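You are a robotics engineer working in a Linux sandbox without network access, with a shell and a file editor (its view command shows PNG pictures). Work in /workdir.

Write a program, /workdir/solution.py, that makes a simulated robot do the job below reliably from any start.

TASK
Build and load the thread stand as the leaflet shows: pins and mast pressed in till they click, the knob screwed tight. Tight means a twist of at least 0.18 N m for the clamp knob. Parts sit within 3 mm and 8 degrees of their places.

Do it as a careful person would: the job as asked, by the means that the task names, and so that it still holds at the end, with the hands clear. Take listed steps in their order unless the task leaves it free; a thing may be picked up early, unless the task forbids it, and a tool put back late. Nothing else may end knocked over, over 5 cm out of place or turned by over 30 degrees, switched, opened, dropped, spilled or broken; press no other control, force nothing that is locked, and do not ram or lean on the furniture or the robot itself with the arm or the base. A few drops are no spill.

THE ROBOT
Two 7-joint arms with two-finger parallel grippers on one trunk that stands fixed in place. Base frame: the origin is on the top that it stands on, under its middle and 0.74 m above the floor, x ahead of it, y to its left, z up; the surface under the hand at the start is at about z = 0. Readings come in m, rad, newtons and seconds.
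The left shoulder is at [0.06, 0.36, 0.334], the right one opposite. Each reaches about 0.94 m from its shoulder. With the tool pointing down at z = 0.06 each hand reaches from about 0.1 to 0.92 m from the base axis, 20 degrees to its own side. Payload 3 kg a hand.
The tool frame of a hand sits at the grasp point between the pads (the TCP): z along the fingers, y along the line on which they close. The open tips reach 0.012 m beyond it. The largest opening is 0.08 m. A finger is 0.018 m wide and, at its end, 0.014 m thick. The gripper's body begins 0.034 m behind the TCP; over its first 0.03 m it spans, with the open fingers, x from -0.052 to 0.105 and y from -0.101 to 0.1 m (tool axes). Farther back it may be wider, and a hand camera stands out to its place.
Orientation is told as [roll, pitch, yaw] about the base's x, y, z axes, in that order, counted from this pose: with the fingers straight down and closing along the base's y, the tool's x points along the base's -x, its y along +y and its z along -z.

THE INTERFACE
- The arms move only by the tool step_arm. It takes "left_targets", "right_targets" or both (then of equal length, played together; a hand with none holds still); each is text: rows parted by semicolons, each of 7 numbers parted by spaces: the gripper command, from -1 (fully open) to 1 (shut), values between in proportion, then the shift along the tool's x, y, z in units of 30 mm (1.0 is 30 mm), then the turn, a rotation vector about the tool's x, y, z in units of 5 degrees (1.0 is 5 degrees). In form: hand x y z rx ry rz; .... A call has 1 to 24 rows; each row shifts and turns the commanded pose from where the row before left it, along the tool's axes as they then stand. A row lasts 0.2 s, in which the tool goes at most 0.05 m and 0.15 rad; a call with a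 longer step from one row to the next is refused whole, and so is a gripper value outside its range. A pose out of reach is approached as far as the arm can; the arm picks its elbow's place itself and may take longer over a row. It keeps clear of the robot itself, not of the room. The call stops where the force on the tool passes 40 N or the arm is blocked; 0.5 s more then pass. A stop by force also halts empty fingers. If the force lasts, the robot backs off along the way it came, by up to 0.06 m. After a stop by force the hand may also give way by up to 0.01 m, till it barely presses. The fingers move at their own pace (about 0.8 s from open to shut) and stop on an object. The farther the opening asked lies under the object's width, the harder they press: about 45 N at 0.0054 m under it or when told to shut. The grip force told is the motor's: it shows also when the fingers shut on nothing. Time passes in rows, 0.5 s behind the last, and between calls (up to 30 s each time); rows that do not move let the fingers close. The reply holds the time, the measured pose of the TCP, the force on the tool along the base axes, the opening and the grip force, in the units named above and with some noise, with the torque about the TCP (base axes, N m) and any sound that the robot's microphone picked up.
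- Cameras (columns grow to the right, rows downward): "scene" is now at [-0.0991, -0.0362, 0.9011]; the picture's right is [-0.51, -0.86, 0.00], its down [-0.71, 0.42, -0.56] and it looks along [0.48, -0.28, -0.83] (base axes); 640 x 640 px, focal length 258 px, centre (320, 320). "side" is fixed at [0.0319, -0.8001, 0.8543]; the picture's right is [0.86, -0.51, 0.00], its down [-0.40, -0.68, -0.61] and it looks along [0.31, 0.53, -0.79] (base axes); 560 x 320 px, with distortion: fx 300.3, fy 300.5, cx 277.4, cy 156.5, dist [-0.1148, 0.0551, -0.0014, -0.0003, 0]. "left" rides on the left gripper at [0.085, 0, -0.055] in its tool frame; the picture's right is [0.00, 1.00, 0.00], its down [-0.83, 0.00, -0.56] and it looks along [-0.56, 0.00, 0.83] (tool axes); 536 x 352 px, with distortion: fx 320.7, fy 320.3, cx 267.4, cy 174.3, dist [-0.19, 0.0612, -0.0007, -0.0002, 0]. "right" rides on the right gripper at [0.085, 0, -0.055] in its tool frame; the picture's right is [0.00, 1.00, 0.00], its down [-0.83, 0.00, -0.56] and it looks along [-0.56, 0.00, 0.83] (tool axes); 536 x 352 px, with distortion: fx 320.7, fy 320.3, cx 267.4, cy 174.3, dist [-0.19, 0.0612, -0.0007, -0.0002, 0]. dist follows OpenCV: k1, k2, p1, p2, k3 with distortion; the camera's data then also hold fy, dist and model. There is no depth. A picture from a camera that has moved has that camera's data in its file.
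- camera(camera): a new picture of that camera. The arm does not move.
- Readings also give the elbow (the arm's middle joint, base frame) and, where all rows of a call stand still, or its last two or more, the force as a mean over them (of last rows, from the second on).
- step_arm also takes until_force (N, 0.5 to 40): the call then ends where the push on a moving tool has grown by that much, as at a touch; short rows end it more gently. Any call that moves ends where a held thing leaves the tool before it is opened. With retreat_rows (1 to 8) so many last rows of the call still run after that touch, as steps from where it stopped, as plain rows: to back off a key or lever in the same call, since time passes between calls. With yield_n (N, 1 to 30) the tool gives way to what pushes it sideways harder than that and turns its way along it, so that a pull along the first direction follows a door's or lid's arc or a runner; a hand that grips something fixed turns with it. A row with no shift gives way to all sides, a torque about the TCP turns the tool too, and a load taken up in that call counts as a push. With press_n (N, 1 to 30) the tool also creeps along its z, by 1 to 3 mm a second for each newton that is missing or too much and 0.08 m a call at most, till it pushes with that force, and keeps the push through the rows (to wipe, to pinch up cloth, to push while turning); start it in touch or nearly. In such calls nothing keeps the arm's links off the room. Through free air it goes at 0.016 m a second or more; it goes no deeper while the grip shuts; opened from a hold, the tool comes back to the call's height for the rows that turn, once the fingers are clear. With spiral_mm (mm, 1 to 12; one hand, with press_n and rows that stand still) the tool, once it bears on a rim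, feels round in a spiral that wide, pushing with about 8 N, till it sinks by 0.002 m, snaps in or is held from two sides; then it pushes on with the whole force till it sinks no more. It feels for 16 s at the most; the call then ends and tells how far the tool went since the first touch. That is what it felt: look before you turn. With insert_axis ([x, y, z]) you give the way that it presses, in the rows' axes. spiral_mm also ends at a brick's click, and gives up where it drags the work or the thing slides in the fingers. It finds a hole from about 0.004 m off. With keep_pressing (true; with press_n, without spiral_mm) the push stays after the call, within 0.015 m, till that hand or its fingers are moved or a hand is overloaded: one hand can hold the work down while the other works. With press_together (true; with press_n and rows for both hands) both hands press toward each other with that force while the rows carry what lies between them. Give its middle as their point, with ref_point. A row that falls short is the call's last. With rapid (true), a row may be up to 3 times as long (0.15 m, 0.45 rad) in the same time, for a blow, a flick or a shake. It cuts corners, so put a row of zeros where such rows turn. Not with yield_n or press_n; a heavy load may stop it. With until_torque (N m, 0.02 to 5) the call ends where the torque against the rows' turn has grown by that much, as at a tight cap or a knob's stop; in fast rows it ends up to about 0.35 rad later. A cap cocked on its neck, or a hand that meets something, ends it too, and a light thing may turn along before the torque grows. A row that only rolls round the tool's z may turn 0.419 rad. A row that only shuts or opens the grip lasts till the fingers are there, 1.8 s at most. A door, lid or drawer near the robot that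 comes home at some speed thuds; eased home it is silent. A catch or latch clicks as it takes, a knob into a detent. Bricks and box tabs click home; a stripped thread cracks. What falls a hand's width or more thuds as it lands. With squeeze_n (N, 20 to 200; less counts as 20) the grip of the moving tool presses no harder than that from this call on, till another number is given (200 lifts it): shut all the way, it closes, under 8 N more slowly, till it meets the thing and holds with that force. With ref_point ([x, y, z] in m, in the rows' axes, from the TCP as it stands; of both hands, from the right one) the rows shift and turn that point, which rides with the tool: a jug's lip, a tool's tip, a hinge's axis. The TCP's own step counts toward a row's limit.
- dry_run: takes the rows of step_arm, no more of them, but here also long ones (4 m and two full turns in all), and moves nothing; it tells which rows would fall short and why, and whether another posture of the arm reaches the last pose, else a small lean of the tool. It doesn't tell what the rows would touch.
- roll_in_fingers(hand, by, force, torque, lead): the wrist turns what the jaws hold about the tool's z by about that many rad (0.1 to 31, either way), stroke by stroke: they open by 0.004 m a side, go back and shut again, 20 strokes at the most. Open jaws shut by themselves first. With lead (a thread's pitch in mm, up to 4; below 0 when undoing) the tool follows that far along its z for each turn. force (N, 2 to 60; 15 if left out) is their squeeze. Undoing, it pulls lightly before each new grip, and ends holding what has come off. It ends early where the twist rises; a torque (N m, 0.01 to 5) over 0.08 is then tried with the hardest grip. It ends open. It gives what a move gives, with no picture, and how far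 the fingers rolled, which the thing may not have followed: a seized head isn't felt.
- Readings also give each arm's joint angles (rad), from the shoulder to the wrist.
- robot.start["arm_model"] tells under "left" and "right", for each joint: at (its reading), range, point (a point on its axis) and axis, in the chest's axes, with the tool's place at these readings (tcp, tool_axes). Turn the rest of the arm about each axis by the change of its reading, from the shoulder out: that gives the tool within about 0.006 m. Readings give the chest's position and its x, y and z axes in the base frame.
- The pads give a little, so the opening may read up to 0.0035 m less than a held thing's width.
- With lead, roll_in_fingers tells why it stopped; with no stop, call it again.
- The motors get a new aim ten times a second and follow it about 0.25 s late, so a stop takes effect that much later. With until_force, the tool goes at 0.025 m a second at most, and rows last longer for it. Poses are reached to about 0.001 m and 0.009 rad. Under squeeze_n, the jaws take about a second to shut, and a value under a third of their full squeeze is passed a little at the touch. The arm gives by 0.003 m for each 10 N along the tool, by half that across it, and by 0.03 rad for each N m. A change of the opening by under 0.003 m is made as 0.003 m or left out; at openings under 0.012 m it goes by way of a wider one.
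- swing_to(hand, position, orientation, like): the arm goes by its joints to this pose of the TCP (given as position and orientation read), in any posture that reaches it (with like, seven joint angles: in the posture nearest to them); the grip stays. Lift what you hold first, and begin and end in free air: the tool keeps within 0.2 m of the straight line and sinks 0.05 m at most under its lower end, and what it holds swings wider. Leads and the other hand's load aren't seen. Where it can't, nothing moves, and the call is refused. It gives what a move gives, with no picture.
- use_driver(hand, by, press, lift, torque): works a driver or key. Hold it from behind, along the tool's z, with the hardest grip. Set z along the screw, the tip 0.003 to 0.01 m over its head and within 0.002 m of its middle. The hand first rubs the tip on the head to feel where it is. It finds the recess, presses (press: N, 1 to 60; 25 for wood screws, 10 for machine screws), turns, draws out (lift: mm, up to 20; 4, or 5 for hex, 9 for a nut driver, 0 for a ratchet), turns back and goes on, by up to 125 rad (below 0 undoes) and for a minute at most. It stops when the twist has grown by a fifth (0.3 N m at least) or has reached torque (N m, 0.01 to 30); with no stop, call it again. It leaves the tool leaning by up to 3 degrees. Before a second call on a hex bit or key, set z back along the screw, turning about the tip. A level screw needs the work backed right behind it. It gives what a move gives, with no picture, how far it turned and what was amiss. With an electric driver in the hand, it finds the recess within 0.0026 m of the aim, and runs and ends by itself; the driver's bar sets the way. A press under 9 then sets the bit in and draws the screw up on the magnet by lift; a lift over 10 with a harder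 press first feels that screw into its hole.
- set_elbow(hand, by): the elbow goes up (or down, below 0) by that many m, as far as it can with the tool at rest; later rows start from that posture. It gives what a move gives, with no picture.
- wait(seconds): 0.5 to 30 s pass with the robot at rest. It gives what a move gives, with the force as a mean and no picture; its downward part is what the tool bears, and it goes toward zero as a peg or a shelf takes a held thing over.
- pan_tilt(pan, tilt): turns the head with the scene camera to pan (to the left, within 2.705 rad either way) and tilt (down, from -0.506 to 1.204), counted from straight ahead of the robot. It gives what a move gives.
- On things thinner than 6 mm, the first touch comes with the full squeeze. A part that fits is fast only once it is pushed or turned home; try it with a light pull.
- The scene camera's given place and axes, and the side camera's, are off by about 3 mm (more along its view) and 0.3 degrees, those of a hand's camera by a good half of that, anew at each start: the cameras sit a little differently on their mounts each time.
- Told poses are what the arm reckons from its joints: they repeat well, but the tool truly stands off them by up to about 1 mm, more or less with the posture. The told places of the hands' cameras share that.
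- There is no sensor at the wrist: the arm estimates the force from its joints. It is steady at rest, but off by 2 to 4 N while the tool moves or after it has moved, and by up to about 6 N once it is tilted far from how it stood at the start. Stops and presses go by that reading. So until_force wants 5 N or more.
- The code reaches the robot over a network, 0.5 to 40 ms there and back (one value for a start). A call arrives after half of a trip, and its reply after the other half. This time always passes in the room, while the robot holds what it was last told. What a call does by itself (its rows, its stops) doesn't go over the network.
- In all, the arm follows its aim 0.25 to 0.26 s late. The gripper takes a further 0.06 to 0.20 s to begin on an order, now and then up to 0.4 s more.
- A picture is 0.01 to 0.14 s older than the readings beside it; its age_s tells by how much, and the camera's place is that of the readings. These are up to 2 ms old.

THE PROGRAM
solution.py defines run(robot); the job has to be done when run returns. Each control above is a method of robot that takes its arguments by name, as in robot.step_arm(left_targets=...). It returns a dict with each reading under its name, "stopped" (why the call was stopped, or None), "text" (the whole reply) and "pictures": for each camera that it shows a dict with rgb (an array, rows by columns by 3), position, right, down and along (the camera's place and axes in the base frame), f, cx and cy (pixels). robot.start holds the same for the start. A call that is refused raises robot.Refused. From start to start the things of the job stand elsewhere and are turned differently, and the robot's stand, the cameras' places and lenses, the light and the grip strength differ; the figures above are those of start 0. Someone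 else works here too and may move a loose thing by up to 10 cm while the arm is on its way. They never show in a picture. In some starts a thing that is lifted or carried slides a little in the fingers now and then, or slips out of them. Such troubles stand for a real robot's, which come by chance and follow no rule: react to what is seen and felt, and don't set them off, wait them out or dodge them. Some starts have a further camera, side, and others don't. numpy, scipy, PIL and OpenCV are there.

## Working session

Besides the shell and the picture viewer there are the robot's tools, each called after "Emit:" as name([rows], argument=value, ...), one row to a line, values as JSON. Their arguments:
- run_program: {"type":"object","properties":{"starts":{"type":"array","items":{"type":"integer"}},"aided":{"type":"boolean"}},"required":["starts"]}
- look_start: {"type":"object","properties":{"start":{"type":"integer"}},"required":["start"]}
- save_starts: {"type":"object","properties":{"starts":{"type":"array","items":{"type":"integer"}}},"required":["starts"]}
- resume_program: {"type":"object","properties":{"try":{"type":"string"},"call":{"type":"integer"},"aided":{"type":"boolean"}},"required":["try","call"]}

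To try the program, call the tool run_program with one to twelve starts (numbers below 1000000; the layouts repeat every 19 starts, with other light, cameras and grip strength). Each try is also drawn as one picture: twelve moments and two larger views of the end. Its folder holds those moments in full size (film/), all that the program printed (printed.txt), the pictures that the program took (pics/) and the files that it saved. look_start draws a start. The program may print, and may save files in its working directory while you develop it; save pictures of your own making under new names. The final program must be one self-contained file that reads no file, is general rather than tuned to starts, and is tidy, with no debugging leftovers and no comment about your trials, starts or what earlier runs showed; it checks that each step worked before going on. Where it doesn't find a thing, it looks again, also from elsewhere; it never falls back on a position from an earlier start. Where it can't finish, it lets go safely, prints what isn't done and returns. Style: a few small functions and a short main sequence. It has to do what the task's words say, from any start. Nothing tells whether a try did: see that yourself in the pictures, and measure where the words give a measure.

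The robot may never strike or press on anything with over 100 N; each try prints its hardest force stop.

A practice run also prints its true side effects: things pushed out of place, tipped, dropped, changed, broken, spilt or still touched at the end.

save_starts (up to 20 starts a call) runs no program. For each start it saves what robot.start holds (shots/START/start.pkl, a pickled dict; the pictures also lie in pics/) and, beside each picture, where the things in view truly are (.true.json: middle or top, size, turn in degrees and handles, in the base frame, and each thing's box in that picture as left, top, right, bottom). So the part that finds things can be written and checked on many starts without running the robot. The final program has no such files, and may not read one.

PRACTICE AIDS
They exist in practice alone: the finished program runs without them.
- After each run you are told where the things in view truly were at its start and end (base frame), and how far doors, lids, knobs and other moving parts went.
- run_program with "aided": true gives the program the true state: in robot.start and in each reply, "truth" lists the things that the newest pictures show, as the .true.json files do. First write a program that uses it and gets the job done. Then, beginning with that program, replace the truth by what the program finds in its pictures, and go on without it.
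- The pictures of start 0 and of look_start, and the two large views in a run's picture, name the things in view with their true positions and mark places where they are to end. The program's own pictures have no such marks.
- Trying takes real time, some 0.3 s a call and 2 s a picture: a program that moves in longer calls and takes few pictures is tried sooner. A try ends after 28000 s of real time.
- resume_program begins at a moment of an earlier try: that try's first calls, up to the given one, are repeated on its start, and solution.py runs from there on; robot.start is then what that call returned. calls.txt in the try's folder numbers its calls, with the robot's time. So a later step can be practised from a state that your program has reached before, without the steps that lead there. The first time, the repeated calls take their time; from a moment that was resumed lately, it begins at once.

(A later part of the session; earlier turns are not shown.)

```bash
cd /workdir && cat dev/d_plan.py dev/z_log.py dev/aided1.py dev/vis.py dev/mont.py
```

```text
# ---------------------------------------------------------------- choosing grasps

GRASP = {  # height of the grasp on the part, opening, width of the part, squeeze, rise to get clear of its seat
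    'pin': (0.076, 0.032, 0.010, 200, 0.03), 'holder': (0.022, 0.046, 0.0285, 200, 0.095),
    'cone': (0.074, 0.072, 0.044, 20, 0.09), 'mast': (0.190, 0.040, 0.013, 200, 0.04),
    'guide': (0.013, 0.044, 0.022, 200, 0.035), 'knob': (0.016, 0.050, 0.0295, 200, 0.022)}
ROUND = np.arange(24) * np.pi / 12


def grasp_families(kind):
    """Tool poses in the part's frame, with a cost; those of one family hold the part alike."""
    at = GRASP[kind][0] * UP
    if kind == 'guide':
        return [(abs(lean - 0.45), [pose(at + [0.042 * np.cos(yaw), 0, 0], aim(yaw, lean))])
                for yaw in (0, np.pi) for lean in (0, 0.3, 0.45, 0.6, 0.75)]
    if kind == 'mast':
        return [(abs(lean) + side / 3, [pose(at, aim(side + yaw, lean)) for yaw in (0, np.pi)])
                for side in (np.pi / 2, 0) for lean in (0, 0.3, -0.3)]
    leans = (0,) if kind == 'knob' else (0, 0.2, 0.4, 0.6, 0.75, -0.2, -0.4, -0.6)
    return [(abs(lean) + 0.3 * (lean < 0), [pose(at, aim(yaw, lean)) for yaw in ROUND]) for lean in leans]


def stance_cost(arm, T, rise, opening, balls):
    """The cost of coming straight down to T; infinite if the arm can't or the hand would touch something."""
    strain = max(arm.strain(T), arm.strain(raised(T, rise + 0.04)))
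    room = arm.clearance([raised(T, z) for z in (0, 0.02, 0.045, 0.08)], opening, balls) if strain < 1 else 0
    return strain ** 2 + max(0, 0.016 - room) * 120 + 0.03 * abs(arm.polar(T)[3]) if room > 0.001 else np.inf


def grasp_options(arms, kind, where, seat, balls):
    """(arm, grasp for picking, grasp for placing), the easiest first."""
    _, opening, _, _, rise = GRASP[kind]
    options = []
    around = balls[(np.linalg.norm(balls[:, :2] - seat[:2, 3], axis=1) > 0.008) & (kind != 'knob' or np.abs(balls[:, 2] - seat[2, 3]) > 0.03)]
    for arm in arms:
        for cost, family in grasp_families(kind):
            picks = np.array([stance_cost(arm, where @ G, 0.05, opening, balls) for G in family])
            if np.isfinite(picks).any():
                puts = np.array([stance_cost(arm, seat @ G, rise, opening, around) for G in family])
                j = np.argmin(puts)
                options += [(cost + picks[i] + puts[j], arm, family[i], family[j]) for i in np.argsort(picks)[:4]]
    return [o for o in sorted(options, key=lambda o: o[0]) if np.isfinite(o[0])]


import pickle, json, time as _time
LOG = {'n': 0, 'calls': open('calls_full.txt', 'w'), 't0': _time.time(), 'last': {}}
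def note(*a):
    print('[%5.0f]' % LOG['last'].get('time', 0), *[np.round(x, 4).tolist() if isinstance(x, (np.ndarray, float, tuple)) else x for x in a])
def log_call(arm, control, arguments, reply):
    LOG['last'].update(reply)
    s = arm.side
    extra = [l for l in reply['text'].split('\n') if not l.startswith(('left', 'right', 'chest', 'head', 'time', 'taken'))]
    opts = {k: v for k, v in arguments.items() if 'targets' not in k}
    print(reply.get('time'), control, s, opts, reply.get(s + '_position'), reply.get(s + '_orientation'), reply.get(s + '_force'), reply.get(s + '_gripper_width'), reply.get(s + '_gripper_force'), reply.get(s + '_joint angles'), reply.get(s + '_elbow'), extra, file=LOG['calls'], flush=True)
    if any('heard' in l or 'held' in l for l in extra): note(control, extra)
def keep(tag, pic, **more):
    LOG['n'] += 1
    pic = dict(pic); pic['rgb'] = cv2.imencode('.png', pic['rgb'])[1]
    pickle.dump(dict(pic=pic, truth=LOG['last'].get('truth'), time=LOG['last'].get('time'), **more), open('k%03d_%s.pkl' % (LOG['n'], tag), 'wb'))


NAMES = {'thread stand base': 'base', 'cone holder': 'holder', 'thread guide': 'guide', 'spool pin': 'pin', 'guide mast': 'mast', 'clamp knob': 'knob',
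         'red thread cone': 'cone', 'blue thread cone': 'cone', 'cream thread cone': 'cone', 'pin tray': 'tray', 'cone tray': 'tray', 'thread stand leaflet': 'leaflet'}
class Thing:
    def __init__(s, t):
        s.name, s.kind, s.done = t['name'], NAMES[t['name']], False
        s.set(t)
    def set(s, t):
        s.t = t
        c, a = np.array(t['centre']), np.radians(t['yaw'])
        if s.kind == 'guide': s.T = pose(c - 0.006 * UP + spin(a) @ [0, 0.030, 0], spin(a))
        elif s.kind == 'tray': s.T = pose([c[0], c[1], 0], spin(a + np.pi / 2))
        elif s.kind == 'leaflet': s.T = pose([c[0] - 0.0965, c[1], 0], spin(a + np.pi / 2))
        else: s.T = pose(c - t['size'][2] / 2 * UP, spin(a))
class W:
    def __init__(s, robot):
        s.readings = dict(robot.start); LOG['last'].update(robot.start)
        s.arms = [Arm(robot, s.readings, x) for x in ('left', 'right')]
        s.things = []
        s.sync()
    def sync(s, held=None):
        ts = [t for t in s.readings['truth'] if t['name'] in NAMES]
        for name in NAMES:
            a = [t for t in ts if t['name'] == name]; b = [x for x in s.things if x.name == name]
            while a and b:
                d = [(np.linalg.norm(np.subtract(t['centre'], x.t['centre'])) * (0.01 if x is held and len(a)==len(b) and 0 else 1), i, j) for i, t in enumerate(a) for j, x in enumerate(b)]
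                dd, i, j = min(d)
                if b[j] is not held and dd > 0.004: note('MOVED', name, b[j].t['centre'], b[j].t['yaw'], '->', a[i]['centre'], a[i]['yaw'], a[i]['tilt'])
                b.pop(j).set(a.pop(i))
            s.things += [Thing(t) for t in a]
    def balls(s, but=None, arm=None):
        out = [moved(x.T, BALLS[x.kind]) for x in s.things if x is not but]
        out += [beads([*a.shoulder[:2], 0.05], a.shoulder + 0.03 * UP, 0.075, 0.03) for a in s.arms]
        return np.vstack(out + [beads((-0.02, 0, 0), (-0.02, 0, 0.8), 0.05, 0.04)])
    def look(s, arm, tag, held=None, **more):
        r = arm.call('camera', camera=arm.side)
        s.sync(held)
        keep(tag, r['pictures'][arm.side], tool=arm.pose, width=arm.width, side=arm.side, **more)
    def park(s, arm):
        P = arm.from_polar([arm.sign * 0.8, 0.42, 0.36, arm.sign * np.pi / 4, 0, 0])
        if gap(arm.pose, P)[0] > 0.03:
            top = raised(arm.command, max(0, 0.33 - arm.command[2, 3]))
            arm.opening = 0.08
            arm.move([top] + arm.arc(top, P))
    def go(s, arm, T, but=None, load=None):
        for a in s.arms:
            if a is not arm: s.park(a)
        way = arm.route(arm.command, T, s.balls(but), arm.opening, load)
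        if way is None: raise Retry('no route')
        arm.move(way)
def camera_pose(point, distance, yaw, lean):
    R = aim(yaw, lean)
    return pose(point - R @ (CAMERA_AT + distance * CAMERA_ALONG), R)
def seat_of(w, kind, k):
    B = [x for x in w.things if x.kind == 'base'][0].T
    if kind in ('pin', 'holder', 'cone'):
        S = B @ pose([PITCH * (k - 1), PIN_Y, {'pin': 0.012, 'holder': 0.052, 'cone': 0.029}[kind]])
        if kind == 'holder':
            p = min((x for x in w.things if x.kind == 'pin'), key=lambda x: gap(x.T, S)[0]); S[:2, 3] = p.T[:2, 3]
        return S
    S = B @ pose([0, MAST_Y, {'mast': 0.012, 'guide': 0.212, 'knob': 0.230}[kind]])
    if kind != 'mast':
        m = [x for x in w.things if x.kind == 'mast'][0]; S[:2, 3] = m.T[:2, 3]
    return S
def do(w, kind, k, name=None):
    _, opening, width, squeeze, rise = GRASP[kind]
    S = seat_of(w, kind, k)
    opts = []
    for x in w.things:
        if x.kind == kind and not x.done and (name is None or name in x.name):
            opts += [(*o, x) for o in grasp_options(w.arms, kind, x.T, S, w.balls(x))]
    opts.sort(key=lambda o: o[0])
    for cost, arm, G, H, x in opts[:12]:
        for a in w.arms:
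            if a is not arm: w.park(a)
        balls = w.balls(x); load = moved(inv(G), BALLS[kind])
        pick, put = x.T @ G, S @ H
        a = arm.route(arm.command, raised(pick, 0.06), w.balls(), opening); b = arm.route(raised(pick, 0.04), raised(put, rise), balls, width, load)
        if a and b and arm.reaches(a + [pick, raised(pick, 0.04)] + b + [put]): break
    else: raise Retry('no grasp for %s (%d options)' % (kind, len(opts)))
    note('==', kind, k, arm.side, 'cost', cost, 'pick', arm.polar(pick).round(2), 'put', arm.polar(put).round(2))
    arm.opening = opening
    arm.move(a)
    w.look(arm, 'pre_' + kind)
    if gap(x.T @ G, pick)[0] > 0.005: raise Retry('moved')
    pick = x.T @ G
    arm.settle(raised(pick, 0.03)); arm.move([pick], 0.012)
    arm.grip(0, squeeze_n=squeeze)
    before = x.t
    note('grip', arm.width, w.readings[arm.side + '_gripper_force'])
    r = arm.follow([raised(pick, 0.04)], 0.015)
    def rel(tag):
        w.sync(x); note(tag, 'rel', (inv(arm.pose) @ x.T)[:3, 3] - inv(G)[:3, 3], 'tilt', x.t['tilt'], 'w', arm.width, r['stopped'] or '')
        if r['stopped'] or arm.width < 0.003:
            arm.call('wait', seconds=2); w.look(arm, 'drop_' + kind, x); note('DROP', x.t, 'tool', arm.pose[:3, 3])
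            arm.command = arm.pose; arm.opening = 0.08
            w.go(arm, raised(arm.pose, max(0, 0.26 - arm.pose[2, 3]))); w.look(arm, 'dropb_' + kind, x)
            x.done = True
            raise Retry('dropped')
    w.look(arm, 'up_' + kind, x, G=G); rel('up')
    r = arm.follow(b); w.look(arm, 'over_' + kind, x, G=H); rel('over')
    S = seat_of(w, kind, k); put = S @ H
    c = np.array(x.t['centre']) - apply(arm.pose @ inv(H), [0, -0.03 * (kind == 'guide'), x.t['size'][2] / 2])
    if np.linalg.norm(c[:2]) > 0.0015: put[:2, 3] -= c[:2]
    arm.settle(raised(put, rise - 0.008))
    r = arm.follow([raised(put, -0.003 * (kind != 'holder'))], 0.004, until_force=6)
    note('down', arm.pose[2, 3] - put[2, 3])
    if arm.pose[2, 3] - put[2, 3] > {'pin': 0.008, 'mast': 0.005, 'holder': 0.004, 'cone': 0.004, 'guide': 0.013, 'knob': 0.002}[kind]:
        r = arm.press(8, spiral_mm=4); note('spiral', arm.pose[:3, 3] - put[:3, 3])
        if 'snap' not in r['text']: r = arm.follow([raised(arm.pose, put[2, 3] - arm.pose[2, 3] - 0.003 * (kind != 'holder'))], 0.004, until_force=6)
    if kind in ('pin', 'mast') and 'snap' not in r['text']:
        for f in (12, 17, 22, 28):
            if 'snap' in arm.press(f)['text']: break
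        note('press', f, arm.pose[:3, 3] - put[:3, 3])
    if kind == 'knob' and 0:
        r = arm.call('roll_in_fingers', hand=arm.side, by=6, lead=1.0, torque=0.28); arm.command = arm.pose
    arm.grip(opening)
    arm.move([raised(put, 0.06)], 0.02)
    w.look(arm, 'done_' + kind, x); x.done = True
    note('done', np.round(x.T[:3, 3] - S[:3, 3], 4), x.t['tilt'])
def run(robot):
    w = W(robot)
    for a in w.arms: a.move([raised(a.command, 0.36 - a.command[2, 3])])
    for a in w.arms: w.park(a)
    for arm, ys in zip(w.arms, ((0.30, 0.03), (-0.42, -0.15))):
        for y in ys:
            T = camera_pose(np.array([0.31, y, 0]), 0.43, 0, 0.595)
            arm.move(arm.arc(arm.command, T)); w.look(arm, 'survey')
        B = [x for x in w.things if x.kind == 'base'][0].T
        v = arm.polar(pose(B[:3, 3] + 0.15 * UP, aim(0))); v[1] = np.clip(v[1], 0.34, 0.66)
        for tw in (-2.1, -0.7, 0.7, 2.1):
            v[3] = tw; w.go(arm, arm.from_polar(v)); w.look(arm, 'calib')
        w.park(arm)
    try:
        for kind, k, name in [('pin', k, None) for k in range(3)] + [('holder', k, None) for k in range(3)] + [('cone', k, n) for k, n in enumerate(('red', 'cream', 'blue'))] + [(n, 0, None) for n in ('mast', 'guide', 'knob')]:
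            for attempt in range(2):
                try:
                    do(w, kind, k, name); break
                except Retry as e:
                    note('RETRY', kind, k, e)
                    for a in w.arms: a.command = a.pose
                    if 'moved' not in str(e):
                        for a in w.arms:
                            if a.opening == 0: a.grip(0.05)
                        break
    except SystemExit: pass
    note('real', _time.time() - LOG['t0'])
import numpy as np, cv2, pickle, json
def load(f): return pickle.load(open(f,'rb'))
def axes(pic): return np.array([pic['right'], pic['down'], pic['along']], float)
def project(pic, P):
    q = (np.asarray(P, float) - pic['position']) @ axes(pic).T
    x, y = q[..., 0] / q[..., 2], q[..., 1] / q[..., 2]
    k1, k2, p1, p2, k3 = pic.get('dist', np.zeros(5))
    r2 = x * x + y * y
    g = 1 + r2 * (k1 + r2 * (k2 + r2 * k3))
    xd = x * g + 2 * p1 * x * y + p2 * (r2 + 2 * x * x)
    yd = y * g + p1 * (r2 + 2 * y * y) + 2 * p2 * x * y
    return np.stack([pic['f'] * xd + pic['cx'], pic.get('fy', pic['f']) * yd + pic['cy']], -1)
def ray(pic, uv):
    K = np.array([[pic['f'], 0, pic['cx']], [0, pic.get('fy', pic['f']), pic['cy']], [0, 0, 1]])
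    uv = np.asarray(uv, float)
    n = cv2.undistortPointsIter(uv.reshape(-1, 1, 2), K, np.array(pic.get('dist', np.zeros(5)),float), None, None, (3, 30, 1e-9)).reshape(-1, 2)
    d = np.c_[n, np.ones(len(n))] @ axes(pic)
    return (d / np.linalg.norm(d, axis=1, keepdims=True)).reshape(uv.shape[:-1] + (3,))
def onplane(pic, uv, z):
    d = ray(pic, uv)
    return pic['position'] + d * ((z - pic['position'][2]) / d[..., 2:3])
def tri(obs):
    A = np.zeros((3, 3)); b = np.zeros(3)
    for pic, uv in obs:
        d = ray(pic, uv); M = np.eye(3) - np.outer(d, d)
        A += M; b += M @ pic['position']
    P = np.linalg.solve(A, b)
    return P, [np.round(project(p, P) - uv, 2) for p, uv in obs]
def plane_view(pic, o, ex, ey, w, h, res, grid=None):
    xs = (np.arange(int(w / res)) + .5) * res - w / 2; ys = h / 2 - (np.arange(int(h / res)) + .5) * res
    P = np.array(o) + xs[None, :, None] * np.array(ex) + ys[:, None, None] * np.array(ey)
    uv = (project(pic, P) - 0.0).astype(np.float32)
    im = cv2.remap(pic['rgb'], uv[..., 0], uv[..., 1], cv2.INTER_CUBIC)[:, :, ::-1].copy()
    if grid:
        ov = im.copy()
        for k in range(-100, 101):
            u = int(round((k * grid + w / 2) / res)); v = int(round((h / 2 - k * grid) / res))
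            c = (0, 0, 255) if k == 0 else (255, 255, 0)
            cv2.line(ov, (u, 0), (u, im.shape[0]), c, 1); cv2.line(ov, (0, v), (im.shape[1], v), c, 1)
        im = cv2.addWeighted(im, .75, ov, .25, 0)
    return im
def gam(im, g=0.6): return (255 * (im / 255.) ** g).astype(np.uint8)
import sys, cv2, numpy as np
def mont(files, cols, out, scale=1.0, rot=False):
    ims=[cv2.imread(f) if isinstance(f,str) else f for f in files]
    if rot: ims=[cv2.rotate(i,cv2.ROTATE_180) for i in ims]
    h=max(i.shape[0] for i in ims); w=max(i.shape[1] for i in ims)
    rows=(len(ims)+cols-1)//cols
    W=np.zeros((rows*h,cols*w,3),np.uint8)
    for k,i in enumerate(ims):
        W[(k//cols)*h:(k//cols)*h+i.shape[0],(k%cols)*w:(k%cols)*w+i.shape[1]]=i
    if scale!=1: W=cv2.resize(W,None,fx=scale,fy=scale,interpolation=cv2.INTER_CUBIC if scale>1 else cv2.INTER_AREA)
    cv2.imwrite(out,W)
if __name__=='__main__':
    mont(sys.argv[5:],int(sys.argv[2]),sys.argv[1],float(sys.argv[3]),sys.argv[4]=='r')
```

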